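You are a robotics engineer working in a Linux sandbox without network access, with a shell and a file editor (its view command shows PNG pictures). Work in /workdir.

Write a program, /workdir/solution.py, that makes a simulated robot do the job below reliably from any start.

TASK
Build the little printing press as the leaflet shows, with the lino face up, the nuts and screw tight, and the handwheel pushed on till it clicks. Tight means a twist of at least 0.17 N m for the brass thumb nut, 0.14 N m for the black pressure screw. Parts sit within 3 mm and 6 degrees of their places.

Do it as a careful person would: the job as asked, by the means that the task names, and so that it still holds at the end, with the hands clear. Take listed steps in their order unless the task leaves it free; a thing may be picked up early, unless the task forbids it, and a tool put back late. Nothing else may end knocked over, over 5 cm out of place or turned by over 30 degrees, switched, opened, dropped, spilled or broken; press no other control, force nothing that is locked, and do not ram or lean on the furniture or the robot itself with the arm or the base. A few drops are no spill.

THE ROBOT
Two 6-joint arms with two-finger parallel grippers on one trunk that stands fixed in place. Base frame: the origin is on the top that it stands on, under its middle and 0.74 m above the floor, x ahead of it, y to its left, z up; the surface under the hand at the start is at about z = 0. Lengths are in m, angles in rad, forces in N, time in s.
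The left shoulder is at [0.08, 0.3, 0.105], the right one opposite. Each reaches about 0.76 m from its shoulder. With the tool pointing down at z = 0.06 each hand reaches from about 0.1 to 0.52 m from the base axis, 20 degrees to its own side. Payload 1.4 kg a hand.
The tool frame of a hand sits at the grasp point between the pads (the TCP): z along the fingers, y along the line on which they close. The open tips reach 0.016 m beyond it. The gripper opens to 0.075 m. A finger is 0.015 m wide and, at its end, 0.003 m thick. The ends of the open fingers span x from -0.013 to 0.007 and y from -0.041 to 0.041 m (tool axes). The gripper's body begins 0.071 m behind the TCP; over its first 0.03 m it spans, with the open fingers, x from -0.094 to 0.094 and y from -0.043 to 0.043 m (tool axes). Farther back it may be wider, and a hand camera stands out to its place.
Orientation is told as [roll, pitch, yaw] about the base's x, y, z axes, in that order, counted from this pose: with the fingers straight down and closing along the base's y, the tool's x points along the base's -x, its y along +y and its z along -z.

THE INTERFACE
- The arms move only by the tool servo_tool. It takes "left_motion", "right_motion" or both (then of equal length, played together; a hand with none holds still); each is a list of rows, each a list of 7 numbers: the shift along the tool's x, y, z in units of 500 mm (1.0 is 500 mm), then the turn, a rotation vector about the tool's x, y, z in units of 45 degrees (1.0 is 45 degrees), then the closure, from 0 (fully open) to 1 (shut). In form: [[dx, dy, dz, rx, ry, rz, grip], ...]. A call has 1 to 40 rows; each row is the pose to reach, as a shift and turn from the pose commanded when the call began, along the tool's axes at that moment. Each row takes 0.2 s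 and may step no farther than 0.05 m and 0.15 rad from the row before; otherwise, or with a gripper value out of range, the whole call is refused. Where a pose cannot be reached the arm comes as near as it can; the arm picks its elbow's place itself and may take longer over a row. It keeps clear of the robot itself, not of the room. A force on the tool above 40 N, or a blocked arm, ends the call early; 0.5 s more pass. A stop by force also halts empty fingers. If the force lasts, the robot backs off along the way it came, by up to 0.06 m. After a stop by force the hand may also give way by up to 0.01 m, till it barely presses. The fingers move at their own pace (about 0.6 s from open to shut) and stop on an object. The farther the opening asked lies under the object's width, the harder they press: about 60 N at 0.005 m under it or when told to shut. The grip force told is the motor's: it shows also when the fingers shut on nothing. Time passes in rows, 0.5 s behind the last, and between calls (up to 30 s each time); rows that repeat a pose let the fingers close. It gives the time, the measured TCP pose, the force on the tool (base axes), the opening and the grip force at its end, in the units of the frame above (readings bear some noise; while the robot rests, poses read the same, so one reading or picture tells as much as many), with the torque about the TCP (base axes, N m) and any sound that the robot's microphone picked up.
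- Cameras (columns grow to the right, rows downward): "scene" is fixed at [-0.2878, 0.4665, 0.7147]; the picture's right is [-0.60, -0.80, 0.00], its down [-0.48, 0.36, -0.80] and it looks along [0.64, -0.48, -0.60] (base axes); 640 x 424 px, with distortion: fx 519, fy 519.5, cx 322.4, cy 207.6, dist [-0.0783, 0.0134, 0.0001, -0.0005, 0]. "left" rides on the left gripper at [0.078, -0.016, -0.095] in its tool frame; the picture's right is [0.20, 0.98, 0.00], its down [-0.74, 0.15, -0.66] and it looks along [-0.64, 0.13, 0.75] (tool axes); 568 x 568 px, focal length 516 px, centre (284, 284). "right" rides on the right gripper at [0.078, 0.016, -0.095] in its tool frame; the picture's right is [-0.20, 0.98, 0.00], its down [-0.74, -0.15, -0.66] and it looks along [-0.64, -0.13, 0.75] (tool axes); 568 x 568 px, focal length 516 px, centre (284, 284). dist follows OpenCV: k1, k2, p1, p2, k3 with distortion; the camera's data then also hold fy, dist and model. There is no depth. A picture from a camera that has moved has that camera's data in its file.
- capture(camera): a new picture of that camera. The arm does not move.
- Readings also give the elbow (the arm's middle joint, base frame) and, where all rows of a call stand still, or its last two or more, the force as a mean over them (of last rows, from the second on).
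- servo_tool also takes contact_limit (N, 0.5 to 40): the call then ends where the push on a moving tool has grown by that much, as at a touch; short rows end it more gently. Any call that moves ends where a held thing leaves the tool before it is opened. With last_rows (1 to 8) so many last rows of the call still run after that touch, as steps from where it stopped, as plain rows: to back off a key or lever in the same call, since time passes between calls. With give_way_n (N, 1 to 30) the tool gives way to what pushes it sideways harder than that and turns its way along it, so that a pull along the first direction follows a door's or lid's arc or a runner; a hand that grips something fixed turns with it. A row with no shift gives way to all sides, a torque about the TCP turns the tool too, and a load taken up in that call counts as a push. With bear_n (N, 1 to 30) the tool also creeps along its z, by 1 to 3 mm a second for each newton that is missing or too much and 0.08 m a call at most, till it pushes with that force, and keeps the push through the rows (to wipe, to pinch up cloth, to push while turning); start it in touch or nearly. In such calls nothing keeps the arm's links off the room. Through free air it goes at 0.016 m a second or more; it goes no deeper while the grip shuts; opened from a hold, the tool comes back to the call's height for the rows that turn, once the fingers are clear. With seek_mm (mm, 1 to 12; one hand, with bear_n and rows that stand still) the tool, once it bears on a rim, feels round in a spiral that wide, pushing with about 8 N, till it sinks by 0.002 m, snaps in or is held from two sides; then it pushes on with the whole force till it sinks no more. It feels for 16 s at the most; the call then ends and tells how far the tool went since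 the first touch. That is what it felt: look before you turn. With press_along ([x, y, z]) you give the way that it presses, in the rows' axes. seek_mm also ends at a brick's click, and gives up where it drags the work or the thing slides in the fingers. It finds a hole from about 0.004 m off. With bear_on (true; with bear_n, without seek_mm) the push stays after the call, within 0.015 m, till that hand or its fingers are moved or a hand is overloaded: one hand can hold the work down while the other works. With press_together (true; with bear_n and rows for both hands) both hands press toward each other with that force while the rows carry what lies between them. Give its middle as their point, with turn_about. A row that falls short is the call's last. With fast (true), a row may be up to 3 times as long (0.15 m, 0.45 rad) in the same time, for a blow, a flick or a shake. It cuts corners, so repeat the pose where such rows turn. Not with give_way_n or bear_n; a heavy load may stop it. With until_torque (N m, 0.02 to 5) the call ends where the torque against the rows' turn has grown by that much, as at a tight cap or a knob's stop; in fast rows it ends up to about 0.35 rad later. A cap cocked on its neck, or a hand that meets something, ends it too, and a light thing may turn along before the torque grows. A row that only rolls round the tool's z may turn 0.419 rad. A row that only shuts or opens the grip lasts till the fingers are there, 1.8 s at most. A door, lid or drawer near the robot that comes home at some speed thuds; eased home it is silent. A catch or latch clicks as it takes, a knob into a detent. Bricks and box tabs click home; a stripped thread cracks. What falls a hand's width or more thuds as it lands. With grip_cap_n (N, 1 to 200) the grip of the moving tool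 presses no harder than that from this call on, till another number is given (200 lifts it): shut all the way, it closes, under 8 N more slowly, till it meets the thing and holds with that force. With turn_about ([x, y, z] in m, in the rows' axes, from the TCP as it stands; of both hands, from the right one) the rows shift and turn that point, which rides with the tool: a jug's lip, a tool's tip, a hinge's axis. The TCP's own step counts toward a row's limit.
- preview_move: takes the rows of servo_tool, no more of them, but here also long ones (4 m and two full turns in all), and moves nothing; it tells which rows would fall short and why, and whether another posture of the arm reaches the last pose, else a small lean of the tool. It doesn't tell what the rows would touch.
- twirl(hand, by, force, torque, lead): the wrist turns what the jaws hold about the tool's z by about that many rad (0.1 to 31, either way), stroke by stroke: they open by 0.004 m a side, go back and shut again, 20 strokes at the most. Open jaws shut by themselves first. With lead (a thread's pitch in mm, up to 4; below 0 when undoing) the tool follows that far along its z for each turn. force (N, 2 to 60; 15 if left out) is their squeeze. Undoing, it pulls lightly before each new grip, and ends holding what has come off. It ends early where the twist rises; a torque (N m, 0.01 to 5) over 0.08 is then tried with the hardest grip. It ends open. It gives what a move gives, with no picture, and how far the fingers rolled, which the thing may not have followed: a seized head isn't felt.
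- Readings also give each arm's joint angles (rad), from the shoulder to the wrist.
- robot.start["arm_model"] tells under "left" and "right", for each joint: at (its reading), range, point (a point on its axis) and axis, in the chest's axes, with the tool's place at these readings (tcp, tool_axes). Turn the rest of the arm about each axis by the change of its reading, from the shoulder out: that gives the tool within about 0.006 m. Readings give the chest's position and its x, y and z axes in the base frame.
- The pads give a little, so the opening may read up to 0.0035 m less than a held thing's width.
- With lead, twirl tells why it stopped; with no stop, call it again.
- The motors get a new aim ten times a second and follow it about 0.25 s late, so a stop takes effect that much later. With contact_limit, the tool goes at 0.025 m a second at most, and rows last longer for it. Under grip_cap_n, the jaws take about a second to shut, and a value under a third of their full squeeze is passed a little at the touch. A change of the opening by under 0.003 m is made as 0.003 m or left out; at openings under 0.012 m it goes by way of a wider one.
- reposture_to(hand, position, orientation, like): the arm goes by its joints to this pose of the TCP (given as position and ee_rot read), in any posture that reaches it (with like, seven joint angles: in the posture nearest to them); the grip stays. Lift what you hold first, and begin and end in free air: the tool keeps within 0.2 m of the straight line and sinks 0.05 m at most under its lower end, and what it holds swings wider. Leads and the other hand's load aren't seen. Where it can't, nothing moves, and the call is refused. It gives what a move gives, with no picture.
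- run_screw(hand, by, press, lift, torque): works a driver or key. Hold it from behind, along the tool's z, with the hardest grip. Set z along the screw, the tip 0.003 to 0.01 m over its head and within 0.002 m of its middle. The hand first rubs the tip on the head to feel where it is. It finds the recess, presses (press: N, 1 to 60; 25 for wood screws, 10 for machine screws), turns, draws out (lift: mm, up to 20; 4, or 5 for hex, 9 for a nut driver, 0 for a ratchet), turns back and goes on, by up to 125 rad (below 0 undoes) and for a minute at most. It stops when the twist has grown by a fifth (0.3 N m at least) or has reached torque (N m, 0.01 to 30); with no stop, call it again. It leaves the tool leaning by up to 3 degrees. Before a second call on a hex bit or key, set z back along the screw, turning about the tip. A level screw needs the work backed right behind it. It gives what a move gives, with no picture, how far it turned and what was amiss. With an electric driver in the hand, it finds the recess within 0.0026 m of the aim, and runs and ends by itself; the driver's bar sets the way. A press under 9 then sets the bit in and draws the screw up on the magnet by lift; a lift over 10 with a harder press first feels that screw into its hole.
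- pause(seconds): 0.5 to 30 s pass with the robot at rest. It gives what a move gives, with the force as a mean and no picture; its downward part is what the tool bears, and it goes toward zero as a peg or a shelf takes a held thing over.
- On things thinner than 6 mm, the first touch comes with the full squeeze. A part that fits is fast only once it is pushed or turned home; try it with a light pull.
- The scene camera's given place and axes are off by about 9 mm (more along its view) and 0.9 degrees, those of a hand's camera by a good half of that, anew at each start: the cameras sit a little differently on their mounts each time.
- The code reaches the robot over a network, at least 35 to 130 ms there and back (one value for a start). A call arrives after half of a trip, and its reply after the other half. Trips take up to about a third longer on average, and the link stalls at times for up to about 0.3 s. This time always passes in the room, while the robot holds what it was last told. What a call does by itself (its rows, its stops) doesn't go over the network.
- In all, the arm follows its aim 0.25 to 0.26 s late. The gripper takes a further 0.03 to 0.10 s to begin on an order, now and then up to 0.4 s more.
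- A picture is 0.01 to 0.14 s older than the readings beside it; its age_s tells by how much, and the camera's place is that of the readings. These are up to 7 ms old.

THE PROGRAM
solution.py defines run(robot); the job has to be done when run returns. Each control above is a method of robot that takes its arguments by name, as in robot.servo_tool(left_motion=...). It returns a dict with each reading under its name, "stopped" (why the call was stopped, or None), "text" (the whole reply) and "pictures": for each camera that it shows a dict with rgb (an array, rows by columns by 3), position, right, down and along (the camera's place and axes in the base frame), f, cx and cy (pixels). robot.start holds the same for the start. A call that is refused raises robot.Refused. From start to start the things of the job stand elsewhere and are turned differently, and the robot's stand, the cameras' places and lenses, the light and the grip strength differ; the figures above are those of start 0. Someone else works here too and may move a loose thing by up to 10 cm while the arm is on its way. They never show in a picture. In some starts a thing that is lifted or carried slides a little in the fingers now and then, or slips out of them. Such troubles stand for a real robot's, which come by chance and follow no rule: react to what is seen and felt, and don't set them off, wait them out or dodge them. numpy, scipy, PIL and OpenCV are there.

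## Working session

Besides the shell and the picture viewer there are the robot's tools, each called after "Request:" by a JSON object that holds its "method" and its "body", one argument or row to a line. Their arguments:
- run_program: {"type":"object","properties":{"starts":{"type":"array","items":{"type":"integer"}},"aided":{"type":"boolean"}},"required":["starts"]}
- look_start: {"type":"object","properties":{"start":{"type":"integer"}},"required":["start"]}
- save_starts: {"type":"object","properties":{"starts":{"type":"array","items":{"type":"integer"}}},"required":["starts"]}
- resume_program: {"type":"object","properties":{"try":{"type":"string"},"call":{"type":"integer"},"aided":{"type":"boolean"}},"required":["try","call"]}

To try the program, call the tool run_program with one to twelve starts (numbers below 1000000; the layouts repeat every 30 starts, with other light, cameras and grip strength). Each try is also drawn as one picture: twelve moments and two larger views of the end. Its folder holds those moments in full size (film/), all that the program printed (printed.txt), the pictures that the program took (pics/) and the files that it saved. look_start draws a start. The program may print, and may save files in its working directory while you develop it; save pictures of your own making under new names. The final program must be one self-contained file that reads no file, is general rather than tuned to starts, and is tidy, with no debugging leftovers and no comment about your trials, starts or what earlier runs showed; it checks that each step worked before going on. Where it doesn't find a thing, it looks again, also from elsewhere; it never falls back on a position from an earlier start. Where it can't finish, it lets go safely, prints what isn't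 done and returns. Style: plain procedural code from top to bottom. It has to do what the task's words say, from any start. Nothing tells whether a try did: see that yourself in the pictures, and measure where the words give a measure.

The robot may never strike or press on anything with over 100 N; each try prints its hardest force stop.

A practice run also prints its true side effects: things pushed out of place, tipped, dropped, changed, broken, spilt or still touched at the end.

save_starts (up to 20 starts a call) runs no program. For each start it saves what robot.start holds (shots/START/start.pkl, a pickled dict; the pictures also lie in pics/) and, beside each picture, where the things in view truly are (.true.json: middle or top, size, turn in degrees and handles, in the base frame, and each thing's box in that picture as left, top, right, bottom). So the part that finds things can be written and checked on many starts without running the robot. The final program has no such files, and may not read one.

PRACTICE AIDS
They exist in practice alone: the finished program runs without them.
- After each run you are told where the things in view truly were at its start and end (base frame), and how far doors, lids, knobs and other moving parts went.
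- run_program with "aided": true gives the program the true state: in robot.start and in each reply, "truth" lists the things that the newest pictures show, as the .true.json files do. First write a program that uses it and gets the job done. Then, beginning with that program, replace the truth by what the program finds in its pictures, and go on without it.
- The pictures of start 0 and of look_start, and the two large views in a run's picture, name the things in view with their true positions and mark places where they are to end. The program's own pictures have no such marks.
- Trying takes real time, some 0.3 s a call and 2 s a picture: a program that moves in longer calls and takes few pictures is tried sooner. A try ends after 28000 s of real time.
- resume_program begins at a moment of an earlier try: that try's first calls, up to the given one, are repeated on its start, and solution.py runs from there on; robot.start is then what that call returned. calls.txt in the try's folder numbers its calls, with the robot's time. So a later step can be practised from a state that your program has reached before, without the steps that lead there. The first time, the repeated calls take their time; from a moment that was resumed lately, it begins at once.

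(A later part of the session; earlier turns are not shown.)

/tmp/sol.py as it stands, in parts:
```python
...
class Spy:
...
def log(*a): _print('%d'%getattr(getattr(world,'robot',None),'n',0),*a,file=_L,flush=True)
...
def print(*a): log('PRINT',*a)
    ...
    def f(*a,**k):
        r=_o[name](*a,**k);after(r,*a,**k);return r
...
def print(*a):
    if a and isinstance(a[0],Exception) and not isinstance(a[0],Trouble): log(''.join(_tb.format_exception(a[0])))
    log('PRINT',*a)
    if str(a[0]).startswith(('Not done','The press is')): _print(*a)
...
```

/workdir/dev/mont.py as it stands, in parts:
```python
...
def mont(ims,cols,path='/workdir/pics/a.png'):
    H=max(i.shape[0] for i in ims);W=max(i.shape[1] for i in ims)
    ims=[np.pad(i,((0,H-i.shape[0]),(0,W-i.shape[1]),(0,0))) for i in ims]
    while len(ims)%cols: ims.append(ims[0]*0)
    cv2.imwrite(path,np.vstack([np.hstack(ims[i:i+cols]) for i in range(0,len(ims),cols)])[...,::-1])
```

Request:
{"method": "run_program", "body": {
  "starts": [15,20,0,24,17,3,8,16,29,2,11,26],
  "aided": true
}}

```text
start 15: the program ran to its end; ended at 2617 s after 857 calls; force stops 0; side effects: none; picture: runs/027_start15/film.png
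truly, at the start (base frame, m): bronze fork bearing middle [0.194, 0.2, 0.018], turned 79.0 degrees; black pressure block middle [0.439, 0.064, 0.014], turned 18.0 degrees; bronze fork bearing middle [0.16, 0.125, 0.018], turned 151.0 degrees; black pressure block middle [0.508, -0.093, 0.014], turned -70.0 degrees; steel roller middle [0.26, -0.337, 0.026], turned 157.0 degrees; press bed middle [0.39, 0.17, 0.021], turned -90.0 degrees; lino block middle [0.259, 0.256, 0.012], turned -49.0 degrees; black rubber roller middle [0.35, -0.325, 0.026], turned 175.0 degrees; steel yoke middle [0.4, 0.035, 0.021], turned -90.0 degrees; green bridge plate middle [0.517, -0.37, 0.016], turned -179.0 degrees; brass thumb nut middle [0.455, -0.503, 0.013], turned -135.0 degrees; brass thumb nut middle [0.405, -0.446, 0.013], turned -104.0 degrees; black pressure screw middle [0.495, 0.086, 0.021], turned -102.0 degrees; red handwheel middle [0.326, -0.442, 0.034], turned -180.0 degrees; press frame middle [0.38, -0.13, 0.079], turned -90.0 degrees; press parts board middle [0.36, -0.13, 0.015], turned -90.0 degrees
truly, at the end (base frame, m): bronze fork bearing middle [0.38, -0.171, 0.046], turned -91.0 degrees; black pressure block middle [0.38, -0.089, 0.106], turned -90.0 degrees; black pressure block middle [0.518, -0.092, 0.011], turned -77.0 degrees; steel roller middle [0.38, -0.141, 0.042], turned 0.0 degrees; press bed middle [0.381, -0.13, 0.061], turned -90.0 degrees; lino block middle [0.381, -0.13, 0.068], turned -90.0 degrees; black rubber roller middle [0.38, -0.13, 0.088], turned -138.0 degrees; steel yoke middle [0.4, 0.035, 0.021], turned -90.0 degrees; green bridge plate middle [0.518, -0.369, 0.016], turned -179.0 degrees; brass thumb nut middle [0.455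, -0.503, 0.013], turned -135.0 degrees; brass thumb nut middle [0.405, -0.446, 0.013], turned -104.0 degrees; black pressure screw middle [0.495, 0.086, 0.021], turned -100.0 degrees; red handwheel middle [0.326, -0.442, 0.034], turned -180.0 degrees; press frame middle [0.38, -0.13, 0.079], turned -90.0 degrees; press parts board middle [0.36, -0.13, 0.015], turned -90.0 degrees; folded red t-shirt middle [0.3, -0.665, 0.031], turned -89.0 degrees
"solution.py", line 904, in follow
    return send(arm, spaced(arm, arm.aim, aims[0], 0.045, 0.14) + list(aims[1:]), **options)
  File "solution.py", line 867, in send
    take(world.robot.servo_tool(**{arm.name + "_motion": rows}, **options))
         ~~~~~~~~~~~~~~~~~~~~~~^^^^^^^^^^^^^^^^^^^^^^^^^^^^^^^^^^^^^^^^^^^
  File "solution.py", line 2222, in call
    assert _tm.time()-_T0<LIMIT and s.n<s.stop_at,'time is up'
           ^^^^^^^^^^^^^^^^^^^^^^^^^^^^^^^^^^^^^^
AssertionError: time is up

real 3260 s cpu 750 s calls 857

start 20: the program ran to its end; ended at 3394 s after 1421 calls; force stops 0; side effects: none; picture: runs/027_start20/film.png
truly, at the start (base frame, m): bronze fork bearing middle [0.196, 0.12, 0.019], turned 26.0 degrees; bronze fork bearing middle [0.176, -0.051, 0.009], turned -167.0 degrees; black pressure block middle [0.497, -0.039, 0.014], turned -151.0 degrees; steel roller middle [0.26, -0.337, 0.026], turned 154.0 degrees; press bed middle [0.39, 0.17, 0.021], turned -90.0 degrees; lino block middle [0.2, 0.191, 0.011], turned 76.0 degrees; black rubber roller middle [0.35, -0.325, 0.026], turned 174.0 degrees; steel yoke middle [0.4, 0.035, 0.021], turned -90.0 degrees; green bridge plate middle [0.429, -0.408, 0.018], turned -76.0 degrees; brass thumb nut middle [0.373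, -0.523, 0.007], turned 10.0 degrees; brass thumb nut middle [0.452, -0.516, 0.01], turned 68.0 degrees; black pressure screw middle [0.455, 0.054, 0.021], turned -146.0 degrees; red handwheel middle [0.326, -0.442, 0.034], turned -180.0 degrees; press frame middle [0.38, -0.13, 0.079], turned -90.0 degrees; press parts board middle [0.36, -0.13, 0.015], turned -90.0 degrees; blue relief ink can middle [0.562, 0.53, 0.027], turned -90.0 degrees
truly, at the end (base frame, m): bronze fork bearing middle [0.381, -0.089, 0.046], turned -90.0 degrees; black pressure block middle [0.381, -0.089, 0.106], turned -90.0 degrees; press bed middle [0.382, -0.13, 0.061], turned -90.0 degrees; lino block middle [0.382, -0.129, 0.068], turned -90.0 degrees; black rubber roller middle [0.381, -0.129, 0.088], turned 179.0 degrees; green bridge plate middle [0.382, -0.13, 0.135], turned 90.0 degrees; brass thumb nut middle [0.363, -0.089, 0.145], turned -173.0 degrees; brass thumb nut middle [0.399, -0.171, 0.145], turned -161.0 degrees; black pressure screw middle [0.382, -0.13, 0.149], turned 150.0 degrees; red handwheel middle [0.38, -0.202, 0.042], turned -1.0 degrees; folded red t-shirt middle [0.3, -0.665, 0.031], turned -89.0 degrees; folded red t-shirt middle [0.31, -0.661, 0.01], turned -91.0 degrees; press frame middle [0.381, -0.13, 0.079], turned -90.0 degrees; press parts board middle [0.36, -0.13, 0.015], turned -90.0 degrees; blue relief ink can middle [0.562, 0.53, 0.027], turned -90.0 degrees
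The press is built.
real 5631 s cpu 344 s calls 1421

start 0: the program ran to its end; ended at 4318 s after 1483 calls; force stops 0; side effects: none; picture: runs/027_start0/film.png
truly, at the start (base frame, m): bronze fork bearing middle [0.275, 0.263, 0.021], turned 22.0 degrees; black pressure block middle [0.356, 0.057, 0.014], turned 132.0 degrees; bronze fork bearing middle [0.235, -0.136, 0.024], turned 93.0 degrees; black pressure block middle [0.443, -0.215, 0.014], turned -89.0 degrees; steel roller middle [0.26, -0.337, 0.026], turned 151.0 degrees; press bed middle [0.39, 0.17, 0.021], turned -90.0 degrees; lino block middle [0.178, 0.169, 0.01], turned 61.0 degrees; black rubber roller middle [0.35, -0.325, 0.026], turned 171.0 degrees; steel yoke middle [0.4, 0.035, 0.021], turned -90.0 degrees; green bridge plate middle [0.457, -0.398, 0.013], turned -171.0 degrees; brass thumb nut middle [0.44, -0.522, 0.007], turned 90.0 degrees; brass thumb nut middle [0.434, -0.47, 0.013], turned 57.0 degrees; black pressure screw middle [0.502, 0.034, 0.021], turned 69.0 degrees; red handwheel middle [0.326, -0.442, 0.034], turned -180.0 degrees; press frame middle [0.38, -0.13, 0.079], turned -90.0 degrees; press parts board middle [0.36, -0.13, 0.015], turned -90.0 degrees
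truly, at the end (base frame, m): black pressure block middle [0.38, -0.089, 0.106], turned 90.0 degrees; bronze fork bearing middle [0.38, -0.089, 0.046], turned 90.0 degrees; steel roller middle [0.38, -0.142, 0.042], turned 0.0 degrees; press bed middle [0.382, -0.129, 0.061], turned -91.0 degrees; lino block middle [0.382, -0.129, 0.068], turned 89.0 degrees; black rubber roller middle [0.38, -0.129, 0.088], turned 178.0 degrees; steel yoke middle [0.381, -0.13, 0.119], turned -90.0 degrees; green bridge plate middle [0.38, -0.13, 0.135], turned -90.0 degrees; brass thumb nut middle [0.362, -0.089, 0.145], turned -178.0 degrees; brass thumb nut middle [0.399, -0.171, 0.145], turned 84.0 degrees; red handwheel middle [0.326, -0.442, 0.034], turned -180.0 degrees; press frame middle [0.38, -0.13, 0.079], turned -90.0 degrees; press parts board middle [0.36, -0.13, 0.015], turned -90.0 degrees; blue relief ink can middle [0.562, 0.53, 0.027], turned -90.0 degrees; press leaflet middle [0.635, -0.08, 0.133], turned -90.0 degrees; folded red t-shirt middle [0.3, -0.665, 0.031], turned -89.0 degrees
"solution.py", line 904, in follow
    return send(arm, spaced(arm, arm.aim, aims[0], 0.045, 0.14) + list(aims[1:]), **options)
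  File "solution.py", line 867, in send
    take(world.robot.servo_tool(**{arm.name + "_motion": rows}, **options))
         ~~~~~~~~~~~~~~~~~~~~~~^^^^^^^^^^^^^^^^^^^^^^^^^^^^^^^^^^^^^^^^^^^
  File "solution.py", line 2222, in call
    assert _tm.time()-_T0<LIMIT and s.n<s.stop_at,'time is up'
           ^^^^^^^^^^^^^^^^^^^^^^^^^^^^^^^^^^^^^^
AssertionError: time is up

real 6001 s cpu 861 s calls 1483

start 24: the program ran to its end; ended at 3533 s after 1560 calls; force stops 0; side effects: pressure screw is still touched; picture: runs/027_start24/film.png
truly, at the start (base frame, m): bronze fork bearing middle [0.214, -0.019, 0.024], turned 51.0 degrees; black pressure block middle [0.508, 0.18, 0.014], turned 9.0 degrees; bronze fork bearing middle [0.276, 0.06, 0.024], turned 25.0 degrees; black pressure block middle [0.508, 0.109, 0.014], turned -65.0 degrees; steel roller middle [0.26, -0.237, 0.026], turned 150.0 degrees; press bed middle [0.39, 0.27, 0.021], turned -90.0 degrees; lino block middle [0.257, 0.295, 0.013], turned 22.0 degrees; black rubber roller middle [0.35, -0.225, 0.026], turned 172.0 degrees; steel yoke middle [0.4, 0.135, 0.021], turned -90.0 degrees; green bridge plate middle [0.472, -0.206, 0.022], turned -179.0 degrees; brass thumb nut middle [0.39, -0.382, 0.013], turned -68.0 degrees; brass thumb nut middle [0.468, -0.408, 0.013], turned 98.0 degrees; black pressure screw middle [0.309, 0.14, 0.021], turned -157.0 degrees; red handwheel middle [0.326, -0.342, 0.034], turned -180.0 degrees; press frame middle [0.38, -0.03, 0.079], turned -90.0 degrees; press parts board middle [0.36, -0.03, 0.015], turned -90.0 degrees
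truly, at the end (base frame, m): black pressure block middle [0.381, -0.071, 0.106], turned 90.0 degrees; bronze fork bearing middle [0.381, -0.071, 0.046], turned -90.0 degrees; steel roller middle [0.381, -0.042, 0.042], turned 0.0 degrees; press bed middle [0.381, -0.03, 0.061], turned -90.0 degrees; lino block middle [0.381, -0.03, 0.068], turned 90.0 degrees; black rubber roller middle [0.382, -0.031, 0.088], turned 2.0 degrees; steel yoke middle [0.381, -0.03, 0.119], turned -90.0 degrees; green bridge plate middle [0.381, -0.031, 0.135], turned -90.0 degrees; brass thumb nut middle [0.363, 0.011, 0.145], turned 138.0 degrees; brass thumb nut middle [0.4, -0.071, 0.145], turned -14.0 degrees; black pressure screw middle [0.381, -0.031, 0.152], turned 155.0 degrees; red handwheel middle [0.326, -0.342, 0.034], turned -180.0 degrees; press frame middle [0.381, -0.03, 0.079], turned -90.0 degrees; press parts board middle [0.361, -0.03, 0.015], turned -90.0 degrees; press leaflet middle [0.635, 0.02, 0.133], turned -90.0 degrees; blue relief ink can middle [0.562, 0.63, 0.027], turned -90.0 degrees
* (3 if squeeze == 200 else 5), grip_cap_n=squeeze)
    ~~~~^^^^^^^^^^^^^^^^^^^^^^^^^^^^^^^^^^^^^^^^^^^^^^^^^^^^^^^^^^^^^^^^^^^
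  File "solution.py", line 867, in send
    take(world.robot.servo_tool(**{arm.name + "_motion": rows}, **options))
         ~~~~~~~~~~~~~~~~~~~~~~^^^^^^^^^^^^^^^^^^^^^^^^^^^^^^^^^^^^^^^^^^^
  File "solution.py", line 2222, in call
    assert _tm.time()-_T0<LIMIT and s.n<s.stop_at,'time is up'
           ^^^^^^^^^^^^^^^^^^^^^^^^^^^^^^^^^^^^^^
AssertionError: time is up

real 6003 s cpu 344 s calls 1560

start 17: the program ran to its end; ended at 3819 s after 1517 calls; force stops 0; side effects: pressure screw is still touched; picture: runs/027_start17/film.png
truly, at the start (base frame, m): bronze fork bearing middle [0.223, 0.11, 0.024], turned -79.0 degrees; black pressure block middle [0.469, 0.242, 0.014], turned -81.0 degrees; bronze fork bearing middle [0.135, 0.198, 0.018], turned 34.0 degrees; black pressure block middle [0.472, -0.074, 0.014], turned 81.0 degrees; steel roller middle [0.26, -0.187, 0.026], turned 149.0 degrees; press bed middle [0.39, 0.32, 0.021], turned -90.0 degrees; lino block middle [0.248, 0.025, 0.013], turned 122.0 degrees; black rubber roller middle [0.35, -0.175, 0.026], turned 173.0 degrees; steel yoke middle [0.4, 0.185, 0.021], turned -90.0 degrees; green bridge plate middle [0.43, -0.125, 0.019], turned -1.0 degrees; brass thumb nut middle [0.516, -0.337, 0.01], turned -60.0 degrees; brass thumb nut middle [0.401, -0.316, 0.013], turned 81.0 degrees; black pressure screw middle [0.315, 0.196, 0.021], turned -140.0 degrees; red handwheel middle [0.326, -0.292, 0.034], turned -180.0 degrees; folded red t-shirt middle [0.3, -0.515, 0.031], turned -89.0 degrees; folded red t-shirt middle [0.31, -0.511, 0.01], turned -91.0 degrees
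truly, at the end (base frame, m): black pressure block middle [0.381, -0.021, 0.106], turned -90.0 degrees; black pressure block middle [0.381, 0.061, 0.106], turned 90.0 degrees; press bed middle [0.382, 0.02, 0.061], turned -89.0 degrees; black rubber roller middle [0.381, 0.02, 0.088], turned 180.0 degrees; steel yoke middle [0.381, 0.021, 0.119], turned -90.0 degrees; green bridge plate middle [0.381, 0.021, 0.135], turned -90.0 degrees; brass thumb nut middle [0.399, -0.021, 0.145], turned -10.0 degrees; brass thumb nut middle [0.362, 0.061, 0.145], turned -80.0 degrees; black pressure screw middle [0.381, 0.021, 0.15], turned -40.0 degrees; red handwheel middle [0.326, -0.292, 0.034], turned -180.0 degrees; press frame middle [0.381, 0.02, 0.079], turned -90.0 degrees; press parts board middle [0.36, 0.02, 0.015], turned -90.0 degrees; press leaflet middle [0.638, 0.07, 0.133], turned -89.0 degrees
* (3 if squeeze == 200 else 5), grip_cap_n=squeeze)
    ~~~~^^^^^^^^^^^^^^^^^^^^^^^^^^^^^^^^^^^^^^^^^^^^^^^^^^^^^^^^^^^^^^^^^^^
  File "solution.py", line 867, in send
    take(world.robot.servo_tool(**{arm.name + "_motion": rows}, **options))
         ~~~~~~~~~~~~~~~~~~~~~~^^^^^^^^^^^^^^^^^^^^^^^^^^^^^^^^^^^^^^^^^^^
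  File "solution.py", line 2222, in call
    assert _tm.time()-_T0<LIMIT and s.n<s.stop_at,'time is up'
           ^^^^^^^^^^^^^^^^^^^^^^^^^^^^^^^^^^^^^^
AssertionError: time is up

real 6026 s cpu 462 s calls 1517

start 3: the program did not end by itself; ended at 79 s after 34 calls; force stops 0; side effects: none; picture: runs/027_start3/film.png
truly, at the start (base frame, m): bronze fork bearing middle [0.151, 0.137, 0.018], turned 166.0 degrees; black pressure block middle [0.492, 0.21, 0.014], turned -86.0 degrees; bronze fork bearing middle [0.141, 0.082, 0.018], turned -5.0 degrees; steel roller middle [0.26, -0.287, 0.026], turned 158.0 degrees; press bed middle [0.39, 0.22, 0.021], turned -90.0 degrees; lino block middle [0.195, -0.05, 0.01], turned -89.0 degrees; black rubber roller middle [0.35, -0.275, 0.026], turned 174.0 degrees; steel yoke middle [0.4, 0.085, 0.021], turned -90.0 degrees; green bridge plate middle [0.461, -0.304, 0.023], turned 165.0 degrees; brass thumb nut middle [0.504, -0.47, 0.01], turned -166.0 degrees; brass thumb nut middle [0.508, -0.39, 0.013], turned -70.0 degrees; black pressure screw middle [0.397, 0.286, 0.03], turned -152.0 degrees; red handwheel middle [0.326, -0.392, 0.034], turned -180.0 degrees; press frame middle [0.38, -0.08, 0.079], turned -90.0 degrees; press parts board middle [0.36, -0.08, 0.015], turned -90.0 degrees; blue relief ink can middle [0.562, 0.58, 0.027], turned -90.0 degrees
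truly, at the end (base frame, m): bronze fork bearing middle [0.151, 0.137, 0.018], turned 166.0 degrees; bronze fork bearing middle [0.141, 0.082, 0.018], turned -5.0 degrees; black pressure block middle [0.431, 0.007, 0.014], turned -138.0 degrees; steel roller middle [0.26, -0.287, 0.026], turned 158.0 degrees; press bed middle [0.39, 0.22, 0.021], turned -90.0 degrees; lino block middle [0.195, -0.05, 0.01], turned -89.0 degrees; black rubber roller middle [0.35, -0.275, 0.026], turned 174.0 degrees; steel yoke middle [0.4, 0.085, 0.021], turned -90.0 degrees; green bridge plate middle [0.461, -0.304, 0.023], turned 165.0 degrees; brass thumb nut middle [0.504, -0.47, 0.01], turned -166.0 degrees; brass thumb nut middle [0.508, -0.39, 0.013], turned -70.0 degrees; black pressure screw middle [0.397, 0.286, 0.03], turned -152.0 degrees; red handwheel middle [0.326, -0.392, 0.034], turned -180.0 degrees; press frame middle [0.38, -0.08, 0.079], turned -90.0 degrees; press parts board middle [0.36, -0.08, 0.015], turned -90.0 degrees; press leaflet middle [0.627, -0.013, 0.133], turned -91.0 degrees

start 8: the program ran to its end; ended at 3596 s after 1465 calls; force stops 0; side effects: none; picture: runs/027_start8/film.png
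truly, at the start (base frame, m): bronze fork bearing middle [0.241, 0.276, 0.024], turned 77.0 degrees; black pressure block middle [0.452, 0.156, 0.014], turned 144.0 degrees; bronze fork bearing middle [0.215, -0.093, 0.024], turned 171.0 degrees; black pressure block middle [0.486, 0.005, 0.014], turned 2.0 degrees; steel roller middle [0.26, -0.287, 0.026], turned 148.0 degrees; press bed middle [0.39, 0.22, 0.021], turned -90.0 degrees; lino block middle [0.183, 0.05, 0.01], turned 93.0 degrees; black rubber roller middle [0.35, -0.275, 0.026], turned 174.0 degrees; steel yoke middle [0.4, 0.085, 0.021], turned -90.0 degrees; green bridge plate middle [0.484, -0.308, 0.02], turned 40.0 degrees; brass thumb nut middle [0.312, -0.428, 0.013], turned -120.0 degrees; brass thumb nut middle [0.475, -0.39, 0.013], turned -90.0 degrees; black pressure screw middle [0.346, 0.148, 0.021], turned -96.0 degrees; red handwheel middle [0.326, -0.392, 0.034], turned -180.0 degrees; press frame middle [0.38, -0.08, 0.079], turned -90.0 degrees; press parts board middle [0.36, -0.08, 0.015], turned -90.0 degrees
truly, at the end (base frame, m): bronze fork bearing middle [0.381, -0.039, 0.046], turned -90.0 degrees; bronze fork bearing middle [0.381, -0.121, 0.046], turned 89.0 degrees; steel roller middle [0.381, -0.092, 0.042], turned 0.0 degrees; press bed middle [0.379, -0.08, 0.061], turned -90.0 degrees; green bridge plate middle [0.381, -0.08, 0.135], turned 90.0 degrees; red handwheel middle [0.326, -0.392, 0.034], turned -180.0 degrees; folded red t-shirt middle [0.3, -0.615, 0.031], turned -89.0 degrees; folded red t-shirt middle [0.31, -0.611, 0.01], turned -91.0 degrees; press frame middle [0.381, -0.08, 0.079], turned -90.0 degrees; press parts board middle [0.36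, -0.08, 0.015], turned -90.0 degrees
.py", line 2253, in snap
    v=_o['snap'](arm);v.n=world.robot.n;_os.makedirs('v',exist_ok=True);cv2.imwrite('v/%04d.png'%v.n,v.rgb.astype(np.uint8)[...,::-1])
  File "solution.py", line 1085, in snap
    shot = world.robot.capture(camera=arm.name)["pictures"][arm.name]
           ~~~~~~~~~~~~~~~~~~~^^^^^^^^^^^^^^^^^
  File "solution.py", line 2222, in call
    assert _tm.time()-_T0<LIMIT and s.n<s.stop_at,'time is up'
           ^^^^^^^^^^^^^^^^^^^^^^^^^^^^^^^^^^^^^^
AssertionError: time is up

real 6001 s cpu 540 s calls 1465

start 16: the program ran to its end; ended at 2777 s after 966 calls; force stops 0; side effects: none; picture: runs/027_start16/film.png
truly, at the start (base frame, m): bronze fork bearing middle [0.253, 0.0, 0.024], turned 114.0 degrees; black pressure block middle [0.348, 0.143, 0.014], turned 96.0 degrees; bronze fork bearing middle [0.239, 0.309, 0.024], turned 68.0 degrees; black pressure block middle [0.33, 0.095, 0.014], turned -90.0 degrees; steel roller middle [0.26, -0.237, 0.026], turned 157.0 degrees; press bed middle [0.39, 0.27, 0.021], turned -90.0 degrees; lino block middle [0.153, 0.149, 0.007], turned 20.0 degrees; black rubber roller middle [0.35, -0.225, 0.026], turned 178.0 degrees; steel yoke middle [0.4, 0.135, 0.021], turned -90.0 degrees; green bridge plate middle [0.526, -0.243, 0.012], turned 13.0 degrees; brass thumb nut middle [0.524, -0.352, 0.007], turned 130.0 degrees; brass thumb nut middle [0.479, -0.365, 0.013], turned 171.0 degrees; black pressure screw middle [0.503, 0.164, 0.021], turned 70.0 degrees; red handwheel middle [0.326, -0.342, 0.034], turned -180.0 degrees; press frame middle [0.38, -0.03, 0.079], turned -90.0 degrees; press parts board middle [0.36, -0.03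, 0.015], turned -90.0 degrees
truly, at the end (base frame, m): bronze fork bearing middle [0.38, -0.071, 0.046], turned 90.0 degrees; black pressure block middle [0.38, -0.071, 0.106], turned 90.0 degrees; bronze fork bearing middle [0.38, 0.011, 0.046], turned 90.0 degrees; black pressure block middle [0.38, 0.011, 0.106], turned -90.0 degrees; steel roller middle [0.38, -0.042, 0.042], turned 60.0 degrees; press bed middle [0.379, -0.03, 0.061], turned -90.0 degrees; lino block middle [0.379, -0.03, 0.068], turned -90.0 degrees; black rubber roller middle [0.38, -0.031, 0.088], turned -9.0 degrees; steel yoke middle [0.38, -0.03, 0.119], turned -90.0 degrees; green bridge plate middle [0.526, -0.243, 0.012], turned 13.0 degrees; brass thumb nut middle [0.524, -0.352, 0.007], turned 130.0 degrees; brass thumb nut middle [0.479, -0.365, 0.013], turned 171.0 degrees; black pressure screw middle [0.503, 0.164, 0.021], turned 51.0 degrees; red handwheel middle [0.326, -0.342, 0.034], turned -180.0 degrees; folded red t-shirt middle [0.3, -0.565, 0.031], turned -89.0 degrees; folded red t-shirt middle [0.31, -0.561, 0.01], turned -91.0 degrees
"solution.py", line 904, in follow
    return send(arm, spaced(arm, arm.aim, aims[0], 0.045, 0.14) + list(aims[1:]), **options)
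  File "solution.py", line 867, in send
    take(world.robot.servo_tool(**{arm.name + "_motion": rows}, **options))
         ~~~~~~~~~~~~~~~~~~~~~~^^^^^^^^^^^^^^^^^^^^^^^^^^^^^^^^^^^^^^^^^^^
  File "solution.py", line 2222, in call
    assert _tm.time()-_T0<LIMIT and s.n<s.stop_at,'time is up'
           ^^^^^^^^^^^^^^^^^^^^^^^^^^^^^^^^^^^^^^
AssertionError: time is up

real 3452 s cpu 709 s calls 966

start 29: the program ran to its end; ended at 3681 s after 1392 calls; force stops 0; side effects: none; picture: runs/027_start29/film.png
truly, at the start (base frame, m): bronze fork bearing middle [0.295, 0.131, 0.024], turned 89.0 degrees; black pressure block middle [0.357, 0.135, 0.014], turned -10.0 degrees; bronze fork bearing middle [0.132, 0.113, 0.018], turned -84.0 degrees; black pressure block middle [0.33, 0.095, 0.014], turned -90.0 degrees; steel roller middle [0.26, -0.237, 0.026], turned 157.0 degrees; press bed middle [0.39, 0.27, 0.021], turned -90.0 degrees; lino block middle [0.245, 0.322, 0.013], turned -150.0 degrees; black rubber roller middle [0.35, -0.225, 0.026], turned 175.0 degrees; steel yoke middle [0.4, 0.135, 0.021], turned -90.0 degrees; green bridge plate middle [0.487, -0.269, 0.019], turned 156.0 degrees; brass thumb nut middle [0.457, -0.378, 0.013], turned -11.0 degrees; brass thumb nut middle [0.445, -0.42, 0.008], turned -108.0 degrees; black pressure screw middle [0.484, 0.196, 0.021], turned -47.0 degrees; red handwheel middle [0.326, -0.342, 0.034], turned -180.0 degrees; press frame middle [0.38, -0.03, 0.079], turned -90.0 degrees; press parts board middle [0.36, -0.03, 0.015], turned -90.0 degrees
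truly, at the end (base frame, m): steel roller middle [0.381, -0.042, 0.042], turned 0.0 degrees; press bed middle [0.381, -0.03, 0.061], turned -90.0 degrees; lino block middle [0.381, -0.029, 0.068], turned -90.0 degrees; black rubber roller middle [0.381, -0.029, 0.088], turned 4.0 degrees; green bridge plate middle [0.38, -0.03, 0.135], turned -90.0 degrees; brass thumb nut middle [0.399, -0.071, 0.145], turned 11.0 degrees; brass thumb nut middle [0.362, 0.011, 0.145], turned -30.0 degrees; black pressure screw middle [0.243, -0.106, 0.021], turned -88.0 degrees; red handwheel middle [0.326, -0.342, 0.034], turned -180.0 degrees; folded red t-shirt middle [0.3, -0.565, 0.031], turned -89.0 degrees; folded red t-shirt middle [0.31, -0.561, 0.01], turned -91.0 degrees; blue relief ink can middle [0.562, 0.63, 0.027], turned -90.0 degrees; press frame middle [0.381, -0.03, 0.079], turned -90.0 degrees; press parts board middle [0.36, -0.03, 0.015], turned -90.0 degrees
Not done: fit the screw, fit the handwheel
real 5293 s cpu 657 s calls 1392

start 2: the program ran to its end; ended at 4289 s after 1535 calls; force stops 0; side effects: none; picture: runs/027_start2/film.png
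truly, at the start (base frame, m): bronze fork bearing middle [0.198, 0.091, 0.018], turned 169.0 degrees; black pressure block middle [0.323, 0.212, 0.014], turned -17.0 degrees; bronze fork bearing middle [0.255, -0.035, 0.024], turned 109.0 degrees; black pressure block middle [0.452, 0.075, 0.014], turned -96.0 degrees; steel roller middle [0.26, -0.237, 0.026], turned 149.0 degrees; press bed middle [0.39, 0.27, 0.021], turned -90.0 degrees; lino block middle [0.199, 0.234, 0.011], turned -56.0 degrees; black rubber roller middle [0.35, -0.225, 0.026], turned 170.0 degrees; steel yoke middle [0.4, 0.135, 0.021], turned -90.0 degrees; green bridge plate middle [0.432, -0.269, 0.021], turned 90.0 degrees; brass thumb nut middle [0.356, -0.387, 0.013], turned 161.0 degrees; brass thumb nut middle [0.525, -0.388, 0.007], turned 13.0 degrees; black pressure screw middle [0.466, 0.159, 0.021], turned -169.0 degrees; red handwheel middle [0.326, -0.342, 0.034], turned -180.0 degrees; press frame middle [0.38, -0.03, 0.079], turned -90.0 degrees; press parts board middle [0.36, -0.03, 0.015], turned -90.0 degrees
truly, at the end (base frame, m): bronze fork bearing middle [0.381, 0.011, 0.046], turned 90.0 degrees; steel roller middle [0.38, -0.043, 0.042], turned 58.0 degrees; press bed middle [0.382, -0.03, 0.061], turned -90.0 degrees; lino block middle [0.382, -0.029, 0.068], turned -90.0 degrees; green bridge plate middle [0.38, -0.031, 0.135], turned -90.0 degrees; brass thumb nut middle [0.399, -0.071, 0.145], turned -60.0 degrees; brass thumb nut middle [0.362, 0.011, 0.145], turned 65.0 degrees; black pressure screw middle [0.472, 0.152, 0.021], turned -85.0 degrees; red handwheel middle [0.326, -0.342, 0.034], turned -180.0 degrees; folded red t-shirt middle [0.3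, -0.565, 0.031], turned -89.0 degrees; folded red t-shirt middle [0.31, -0.561, 0.01], turned -91.0 degrees; blue relief ink can middle [0.562, 0.63, 0.027], turned -90.0 degrees; press frame middle [0.38, -0.03, 0.079], turned -90.0 degrees; press parts board middle [0.36, -0.03, 0.015], turned -90.0 degrees
Not done: fit the screw, fit the handwheel
real 5896 s cpu 875 s calls 1535

start 11: the program ran to its end; ended at 3331 s after 1339 calls; force stops 0; side effects: handwheel is still touched; picture: runs/027_start11/film.png
truly, at the start (base frame, m): black pressure block middle [0.444, 0.089, 0.014], turned 124.0 degrees; bronze fork bearing middle [0.217, 0.168, 0.024], turned 30.0 degrees; black pressure block middle [0.317, -0.048, 0.014], turned -89.0 degrees; steel roller middle [0.26, -0.337, 0.026], turned 155.0 degrees; press bed middle [0.39, 0.17, 0.021], turned -90.0 degrees; lino block middle [0.132, 0.026, 0.007], turned 124.0 degrees; black rubber roller middle [0.35, -0.325, 0.026], turned 179.0 degrees; steel yoke middle [0.4, 0.035, 0.021], turned -90.0 degrees; green bridge plate middle [0.434, -0.31, 0.023], turned 61.0 degrees; brass thumb nut middle [0.48, -0.489, 0.013], turned -43.0 degrees; brass thumb nut middle [0.429, -0.455, 0.013], turned 75.0 degrees; black pressure screw middle [0.351, 0.081, 0.021], turned 93.0 degrees; red handwheel middle [0.324, -0.442, 0.034], turned 0.0 degrees; press frame middle [0.38, -0.13, 0.079], turned -90.0 degrees; press parts board middle [0.36, -0.13, 0.015], turned -90.0 degrees; blue relief ink can middle [0.562, 0.53, 0.027], turned -90.0 degrees
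truly, at the end (base frame, m): bronze fork bearing middle [0.382, -0.082, 0.046], turned 90.0 degrees; black pressure block middle [0.382, -0.165, 0.106], turned 90.0 degrees; bronze fork bearing middle [0.382, -0.164, 0.046], turned -90.0 degrees; black pressure block middle [0.382, -0.082, 0.106], turned -90.0 degrees; steel roller middle [0.382, -0.135, 0.042], turned -180.0 degrees; press bed middle [0.382, -0.123, 0.061], turned -90.0 degrees; lino block middle [0.383, -0.123, 0.068], turned 90.0 degrees; black rubber roller middle [0.382, -0.124, 0.088], turned 2.0 degrees; steel yoke middle [0.382, -0.123, 0.119], turned -90.0 degrees; green bridge plate middle [0.382, -0.123, 0.135], turned 90.0 degrees; brass thumb nut middle [0.363, -0.082, 0.145], turned -144.0 degrees; brass thumb nut middle [0.4, -0.165, 0.145], turned 69.0 degrees; black pressure screw middle [0.382, -0.123, 0.149], turned 130.0 degrees; red handwheel middle [0.241, 0.11, 0.034], turned -122.0 degrees; press parts board middle [0.361, -0.127, 0.015], turned -90.0 degrees; press frame middle [0.382, -0.124, 0.079], turned -90.0 degrees
spaced(arm, arm.aim, arm.joints + arm.droop, 0.02, 0.1))
    ~~~~^^^^^^^^^^^^^^^^^^^^^^^^^^^^^^^^^^^^^^^^^^^^^^^^^^^^^^^^^^^^^^
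  File "solution.py", line 867, in send
    take(world.robot.servo_tool(**{arm.name + "_motion": rows}, **options))
         ~~~~~~~~~~~~~~~~~~~~~~^^^^^^^^^^^^^^^^^^^^^^^^^^^^^^^^^^^^^^^^^^^
  File "solution.py", line 2222, in call
    assert _tm.time()-_T0<LIMIT and s.n<s.stop_at,'time is up'
           ^^^^^^^^^^^^^^^^^^^^^^^^^^^^^^^^^^^^^^
AssertionError: time is up

real 6000 s cpu 299 s calls 1339

start 26: the program ran to its end; ended at 1012 s after 472 calls; force stops 0; side effects: none; picture: runs/027_start26/film.png
truly, at the start (base frame, m): bronze fork bearing middle [0.149, 0.103, 0.018], turned -135.0 degrees; black pressure block middle [0.351, 0.047, 0.014], turned 65.0 degrees; bronze fork bearing middle [0.224, -0.118, 0.024], turned 21.0 degrees; black pressure block middle [0.473, -0.237, 0.014], turned -114.0 degrees; steel roller middle [0.26, -0.337, 0.026], turned 152.0 degrees; press bed middle [0.39, 0.17, 0.021], turned -90.0 degrees; lino block middle [0.15, 0.192, 0.007], turned 166.0 degrees; black rubber roller middle [0.35, -0.325, 0.026], turned 171.0 degrees; steel yoke middle [0.4, 0.035, 0.021], turned -90.0 degrees; green bridge plate middle [0.552, -0.399, 0.011], turned 30.0 degrees; brass thumb nut middle [0.354, -0.481, 0.013], turned -67.0 degrees; brass thumb nut middle [0.503, -0.506, 0.013], turned 75.0 degrees; black pressure screw middle [0.466, 0.101, 0.021], turned 136.0 degrees; red handwheel middle [0.326, -0.442, 0.034], turned -180.0 degrees; folded red t-shirt middle [0.3, -0.665, 0.031], turned -89.0 degrees; folded red t-shirt middle [0.31, -0.661, 0.01], turned -91.0 degrees
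truly, at the end (base frame, m): bronze fork bearing middle [0.38, -0.171, 0.046], turned 90.0 degrees; black pressure block middle [0.351, 0.047, 0.014], turned 65.0 degrees; bronze fork bearing middle [0.38, -0.089, 0.046], turned 90.0 degrees; black pressure block middle [0.473, -0.237, 0.014], turned -114.0 degrees; steel roller middle [0.38, -0.141, 0.042], turned 0.0 degrees; press bed middle [0.383, -0.13, 0.061], turned -91.0 degrees; lino block middle [0.25, -0.014, 0.013], turned 91.0 degrees; black rubber roller middle [0.35, -0.325, 0.026], turned 176.0 degrees; steel yoke middle [0.4, 0.035, 0.021], turned -90.0 degrees; green bridge plate middle [0.553, -0.399, 0.011], turned 30.0 degrees; brass thumb nut middle [0.354, -0.481, 0.013], turned -67.0 degrees; brass thumb nut middle [0.503, -0.506, 0.013], turned 75.0 degrees; black pressure screw middle [0.466, 0.101, 0.021], turned 125.0 degrees; red handwheel middle [0.326, -0.442, 0.034], turned -180.0 degrees; folded red t-shirt middle [0.3, -0.665, 0.031], turned -89.0 degrees; folded red t-shirt middle [0.31, -0.661, 0.01], turned -91.0 degrees
Not done: fit the lino, fit the rubber roller, fit the block, fit the block, fit the yoke, fit the bridge, fit the nut, fit the nut, fit the screw, fit the handwheel
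real 1540 s cpu 205 s calls 472
```

```bash
cd /workdir; cat > dev/sm <<'E'
#!/bin/bash
# sm RUN : summary of troubles
for d in /workdir/runs/$1_start${2:-*}; do echo "== ${d##*_}"; grep -aE "PRINT|checkpoint|STOPPED|Error" $d/log.txt | grep -av "torque grew\|held thing left" | awk '/checkpoint/{printf "%s:%s ", $3,$1; next}{n=$1; $1="";$2=""; m=substr($0,3,70); if(m==last){printf "+%s ",n}else{printf "\n   %s %s ",n,m}; last=m}' | sed 's/ the / /g'; echo; done
E
chmod +x dev/sm; dev/sm 027
```

```text
== start0
cal:33 survey:62 s0:95 s1:166 s2:202 s3:240 s4:287 s5:322 s6:352 s7:384 
   393 yoke is not where it was seen +401 s8:444 s9:475 s10:719 s11:948 
   998 screw is not where it was seen 
   1047 no screw was found +1086 +1129 +1170 +1214 +1250 +1291 +1333 +1376 +1419 +1460 k,s:world.robot.stop_at=world.robot.n+BUDGET+200*bool(step.twist);_o['fit_part'](step);checkpoint('s%d'%next(k 
   AssertionError: is up 
== start11
cal:34 survey:65 s0:101 s1:140 s2:183 s3:224 s4:300 s5:334 s6:365 s7:401 s8:429 s9:460 
   508 nut does not go in +597 +649 
   664 nut is not where it was seen s10:839 s11:1019 s12:1215 
   1333 handwheel does not go in k,s:world.robot.stop_at=world.robot.n+BUDGET+200*bool(step.twist);_o['fit_part'](step);checkpoint('s%d'%next(k 
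   AssertionError: is up 
== start15
cal:35 survey:64 s0:114 s1:172 s2:240 s3:278 
   293 lino does not sit well in fingers s4:354 s5:406 s6:437 
   441 there is no way to take block 
   460 fingers did not close well on block 
   508 no block was found +551 +591 +627 +666 +710 +757 +796 +838 k,s:world.robot.stop_at=world.robot.n+BUDGET+200*bool(step.twist);_o['fit_part'](step);checkpoint('s%d'%next(k 
   AssertionError: is up 
== start16
cal:35 survey:71 s0:127 s1:162 s2:205 s3:239 
   305 lino does not go in 
   327 lino slipped out of fingers 
   342 lino does not sit well in fingers s4:395 s5:436 s6:464 
   465 left arm finds no place to look from +465 s7:508 s8:546 
   587 no bridge was found +628 +674 +716 +755 +797 +839 +884 +919 k,s:world.robot.stop_at=world.robot.n+BUDGET+200*bool(step.twist);_o['fit_part'](step);checkpoint('s%d'%next(k 
   AssertionError: is up 
== start17
cal:35 survey:72 s0:110 
   121 fingers do not get round bearing s1:166 
   177 steel roller is not where it was seen s2:221 s3:256 
   270 lino does not sit well in fingers s4:324 s5:368 s6:406 s7:443 s8:475 s9:508 
   580 nut does not go in s10:783 +841 
   859 nut is not where it was seen +871 s11:1073 
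   1085 screw slipped out of fingers 
   1165 screw is not seen in its place 
   1185 screw is not where it was seen 
   1198 fingers did not close well on screw 
   1207 screw is not where it was seen 
   1235 fingers did not close well on screw 
   1336 screw does not go in 
   1357 screw is not where it was seen 
   AssertionError: is up k,s:world.robot.stop_at=world.robot.n+BUDGET+200*bool(step.twist);_o['fit_part'](step);checkpoint('s%d'%next(k +AssertionError: 
== start2
cal:34 survey:67 s0:104 
   144 bearing cannot be lined up s1:187 s2:230 s3:263 s4:332 s5:371 s6:403 s7:435 s8:473 s9:503 s10:711 
   760 nut does not go in s11:972 
   984 fingers did not close well on screw 
   1036 no screw was found +1073 +1120 +1162 +1202 +1241 +1281 +1322 +1367 +1411 +1450 +1493 +1534 
   1534 screw could not be fitted 
   1535 Not done: fit screw, fit handwheel 
== start20
cal:34 survey:67 s0:108 s1:165 s2:201 s3:238 
   250 lino does not sit well in fingers 
   272 right arm finds no place to look from s4:355 s5:391 s6:449 s7:499 s8:530 s9:560 
   624 nut does not go in +690 +767 
   783 nut is not where it was seen s10:961 +974 s11:1156 s12:1367 s13:1418 
   1421 The press is built. 
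== start24
cal:33 survey:64 s0:99 s1:136 
   149 fingers do not get round steel roller s2:186 s3:223 s4:279 s5:312 s6:346 s7:380 s8:408 s9:436 
   497 nut does not go in +575 +678 s10:860 +913 +984 +1046 
   1061 nut is not where it was seen 
   1071 fingers do not get round nut 
   1078 nut is not where it was seen 
   1159 nut does not go in +1240 
   1254 nut is not where it was seen s11:1447 
   AssertionError: is up k,s:world.robot.stop_at=world.robot.n+BUDGET+200*bool(step.twist);_o['fit_part'](step);checkpoint('s%d'%next(k +AssertionError: 
== start26
cal:36 survey:66 s0:100 s1:148 s2:181 s3:222 
   471 lino could not be fitted 
   472 Not done: fit lino, fit rubber roller, fit block, fit  
== start29
cal:32 survey:66 s0:105 s1:148 s2:188 s3:224 
   236 lino does not sit well in fingers s4:300 s5:336 s6:383 s7:415 s8:446 s9:477 s10:656 
   674 nut slipped out of fingers s11:847 
   854 screw is not where it was seen +860 
   921 screw does not go in 
   938 screw is not where it was seen +954 
   1039 screw does not go in 
   1099 no screw was found +1140 +1184 +1229 +1267 +1306 +1348 +1391 
   1391 screw could not be fitted 
   1392 Not done: fit screw, fit handwheel 
== start3

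== start8
cal:33 survey:72 s0:126 s1:164 s2:200 s3:236 
   289 lino does not go in 
   307 fingers do not get round lino 
   314 lino is not where it was seen s4:392 s5:425 s6:455 s7:492 s8:524 s9:573 
   580 nut is not where it was seen s10:755 
   807 nut does not go in 
   825 fingers do not get round nut +835 +844 
   893 nut cannot be lined up s11:1077 
   1169 screw does not go in 
   1200 screw is not where it was seen 
   1276 screw cannot be lined up 
   1376 screw does not go in 
   1435 no screw was found k,s:world.robot.stop_at=world.robot.n+BUDGET+200*bool(step.twist);_o['fit_part'](step);checkpoint('s%d'%next(k 
   AssertionError: is up 
```

```bash
cd /workdir; ls runs/027_start3; cat runs/027_start3/printed.txt | tail; tail -3 runs/027_start3/calls.txt | cut -c1-200; cat runs/027_start3/log.txt | tail -3; free -m; cat /sys/fs/cgroup/memory.max /sys/fs/cgroup/memory.peak /sys/fs/cgroup/memory.events 2>/dev/null; df -h /workdir | tail -1
```

```text
calls.txt
film
film.png
log.txt
pics
printed.txt
solution.py
v
32 75.6 s capture
33 79.0 s servo_tool
34 79.1 s capture
               total        used        free      shared  buff/cache   available
Mem:            3984         339        3693          13         151        3645
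Swap:              0           0           0
/dev/vda        252G   11G   72G  13% /
```

```bash
cd /workdir/dev; for a in "0 948 1010" "2 972 1000" "29 847 862" "15 437 480" "16 546 565"; do set -- $a; echo == $1; W=140 ./lg 027:$1 $2 $3 "examine|refit|plan|PRINT|fingers|held"; done; for s in 0 2 29 16; do W=100 ./lg 027:$s 60 75 "^[0-9]+ (screw|bridge)"; done
```

```text
== 0
952 examine screw 1.30 0.87/0.98/0.86 [128.5 187.8 16 60.3 -75.2 50.1]
952 plan screw left cost 5.1 w 12 [22.3 4.3 42 -52.4 -90.7 90.7] 12
955 refit True 0.76/0.94/0.74 [132.1 189.2 11.7 58.5 -73.2 50.8]
957 refit True 0.81/0.89/0.81 [133.9 189.3 12 59.2 -74 50.6]
959 fingers 0 -> 13.8
961 held 0.79 [23.7 2.2 42.3 -51.2 -91.2 90.1]
970 examine screw 1.19 0.76/1.00/0.85 [-108.6 312.4 13.7 24.5 -86 25.1]
972 examine screw 1.16 0.79/1.00/0.63 [-110.8 315.2 14.7 28.2 -84.4 22.1]
980 examine screw 1.13 0.75/1.00/0.83 [-108.4 310.6 12.1 28.8 -81.3 17.3]
982 examine screw 1.07 0.75/1.00/0.64 [-110.9 315.3 14.4 27.2 -85 22.8]
990 examine screw 1.14 0.81/1.00/0.82 [-108.6 311.9 13.1 23.6 -86.5 26.1]
992 examine screw 1.21 0.87/1.00/0.86 [-109 314.3 18.3 25.9 -89.2 26.4]
992 plan screw left cost 1.1 w 30 [8.7 -0 42.5 149.7 -0 -100] 0
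997 refit False 0.39/1.00/0.96 [-109 314.3 18.3 25.9 -89.2 26.4]
998 PRINT the screw is not where it was seen
1000 examine screw 1.14 0.81/1.00/0.82 [-107.7 311 12.7 2.1 -92.8 49.5]
1002 examine screw 1.04 0.74/1.00/0.74 [-110 313.5 14.8 -1.1 -92.6 54]
1008 examine screw 1.10 0.81/1.00/0.86 [-109 311.5 13.3 19.2 -87.5 29.7]
1010 examine screw 1.15 0.86/1.00/0.87 [-110.1 313.1 17.7 26.2 -89 25]
== 2
975 examine screw 1.28 0.83/1.00/0.94 [63 186.5 14.2 -121.6 -5 -117.6]
975 plan screw left cost 4.8 w 12 [7.7 -19 42 52.4 -90.7 -90.7] 12
978 refit True 0.68/0.90/0.86 [61.9 182.7 13.1 -124.9 -3.1 -116.5]
980 refit True 0.76/0.90/0.74 [61.9 183.5 13.7 -126 -1.6 -117]
982 fingers 0 -> 14.3
984 PRINT the fingers did not close well on the screw
986 examine screw 1.15 0.76/0.94/0.76 [69.9 175.5 10.1 -113.6 9.6 -114.5]
989 examine screw 1.12 0.70/0.93/0.84 [69 183.8 11.8 -116.4 9.5 -115.3]
994 examine screw 1.07 0.73/0.94/0.74 [68.9 176.3 11.7 123.7 17.3 125.7]
997 examine screw 1.04 0.71/0.84/0.86 [68.2 182.9 10.8 123.6 18.3 123.6]
== 29
850 examine screw 1.26 0.81/1.00/0.91 [116.1 209.5 19.2 -40.6 -84.1 -35.6]
850 plan screw left cost 1.6 w 30 [6.5 -0 46.3 -0 -127.5 -0] 0
853 refit False 0.37/1.00/0.73 [116.1 209.5 19.2 -40.6 -84.1 -35.6]
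854 PRINT the screw is not where it was seen
856 examine screw 1.30 0.84/1.00/0.93 [115.8 208.5 17.5 -39.4 -84.8 -38]
856 plan screw left cost 3.5 w 30 [6.5 0 46.3 -0 -127.5 -0] 0
859 refit False 0.39/1.00/0.80 [115.8 208.5 17.5 -39.4 -84.8 -38]
860 PRINT the screw is not where it was seen
862 examine screw 1.26 0.79/1.00/0.97 [118.4 207.6 11.9 -36.7 -81.9 -38.3]
862 plan screw left cost 4.9 w 30 [10.4 -2.8 47.4 -15.7 -119.2 -9.1] 0
== 15
441 examine block 1.35 0.98/1.00/0.79 [129 35.6 -1.3 0.1 -0.5 19.6]
441 PRINT there is no way to take the block
450 examine block 1.32 0.99/1.00/0.80 [128.4 36.9 -1 0.1 -0.6 19.7]
450 plan block left cost inf w 28 [0.1 7.1 25 100.8 100.8 -41.8] 60
454 refit True 0.88/0.65/0.79 [121.8 39.6 -1.1 -0.2 -0.3 19.9]
456 refit True 0.77/0.93/0.87 [124.3 38.7 -1.9 -0.2 0 19.6]
458 fingers 0 -> 18.7
460 PRINT the fingers did not close well on the block
464 examine block 1.12 0.84/1.00/0.63 [134.4 38.9 -3.4 2.3 21.9 12.4]
467 examine block 1.18 0.92/1.00/0.56 [136.2 36.5 -2.8 2.3 24.3 13.8]
== 16
62 bridge 1.52 [68 -275.5 7.6]
62 screw 1.21 [127.2 162.4 10.2]
67 bridge 1.54 [47.9 -240.9 14.8]
67 screw 1.11 [87.7 191.3 8.2]
66 bridge 1.48 [104.2 -241.3 10.8]
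66 screw 1.31 [100.7 228.3 9]
71 screw 1.11 [109.1 203.4 19.1]
```

```bash
cd /workdir/dev; export OMP_NUM_THREADS=1 OPENBLAS_NUM_THREADS=1; dmesg 2>/dev/null | tail -3; cat > ov2.py <<'E'
# python ov2.py cols size RUN:START:n,n ...  montage of overlays from several runs
import sys,glob,cv2; from mont import mont
ims=[];s=int(sys.argv[2])
for a in sys.argv[3:]:
    r,st,ns=a.split(':');d=glob.glob('/workdir/runs/%s_start%s'%(r,st))[0]
    ims+=[cv2.resize(cv2.imread(f),(s,s),interpolation=cv2.INTER_AREA)[...,::-1] for f in sorted(glob.glob(d+'/o/*.jpg')) if any(int(r.split('-')[0])<=int(f[-8:-4])<=int(r.split('-')[-1]) for r in ns.split(','))]
mont(ims,min(len(ims),int(sys.argv[1])));print(len(ims))
E
python ov2.py 4 320 027:0:952,955,970,972,992,997 027:2:975,978,986 027:29:850,853,862
```

```text
12
```

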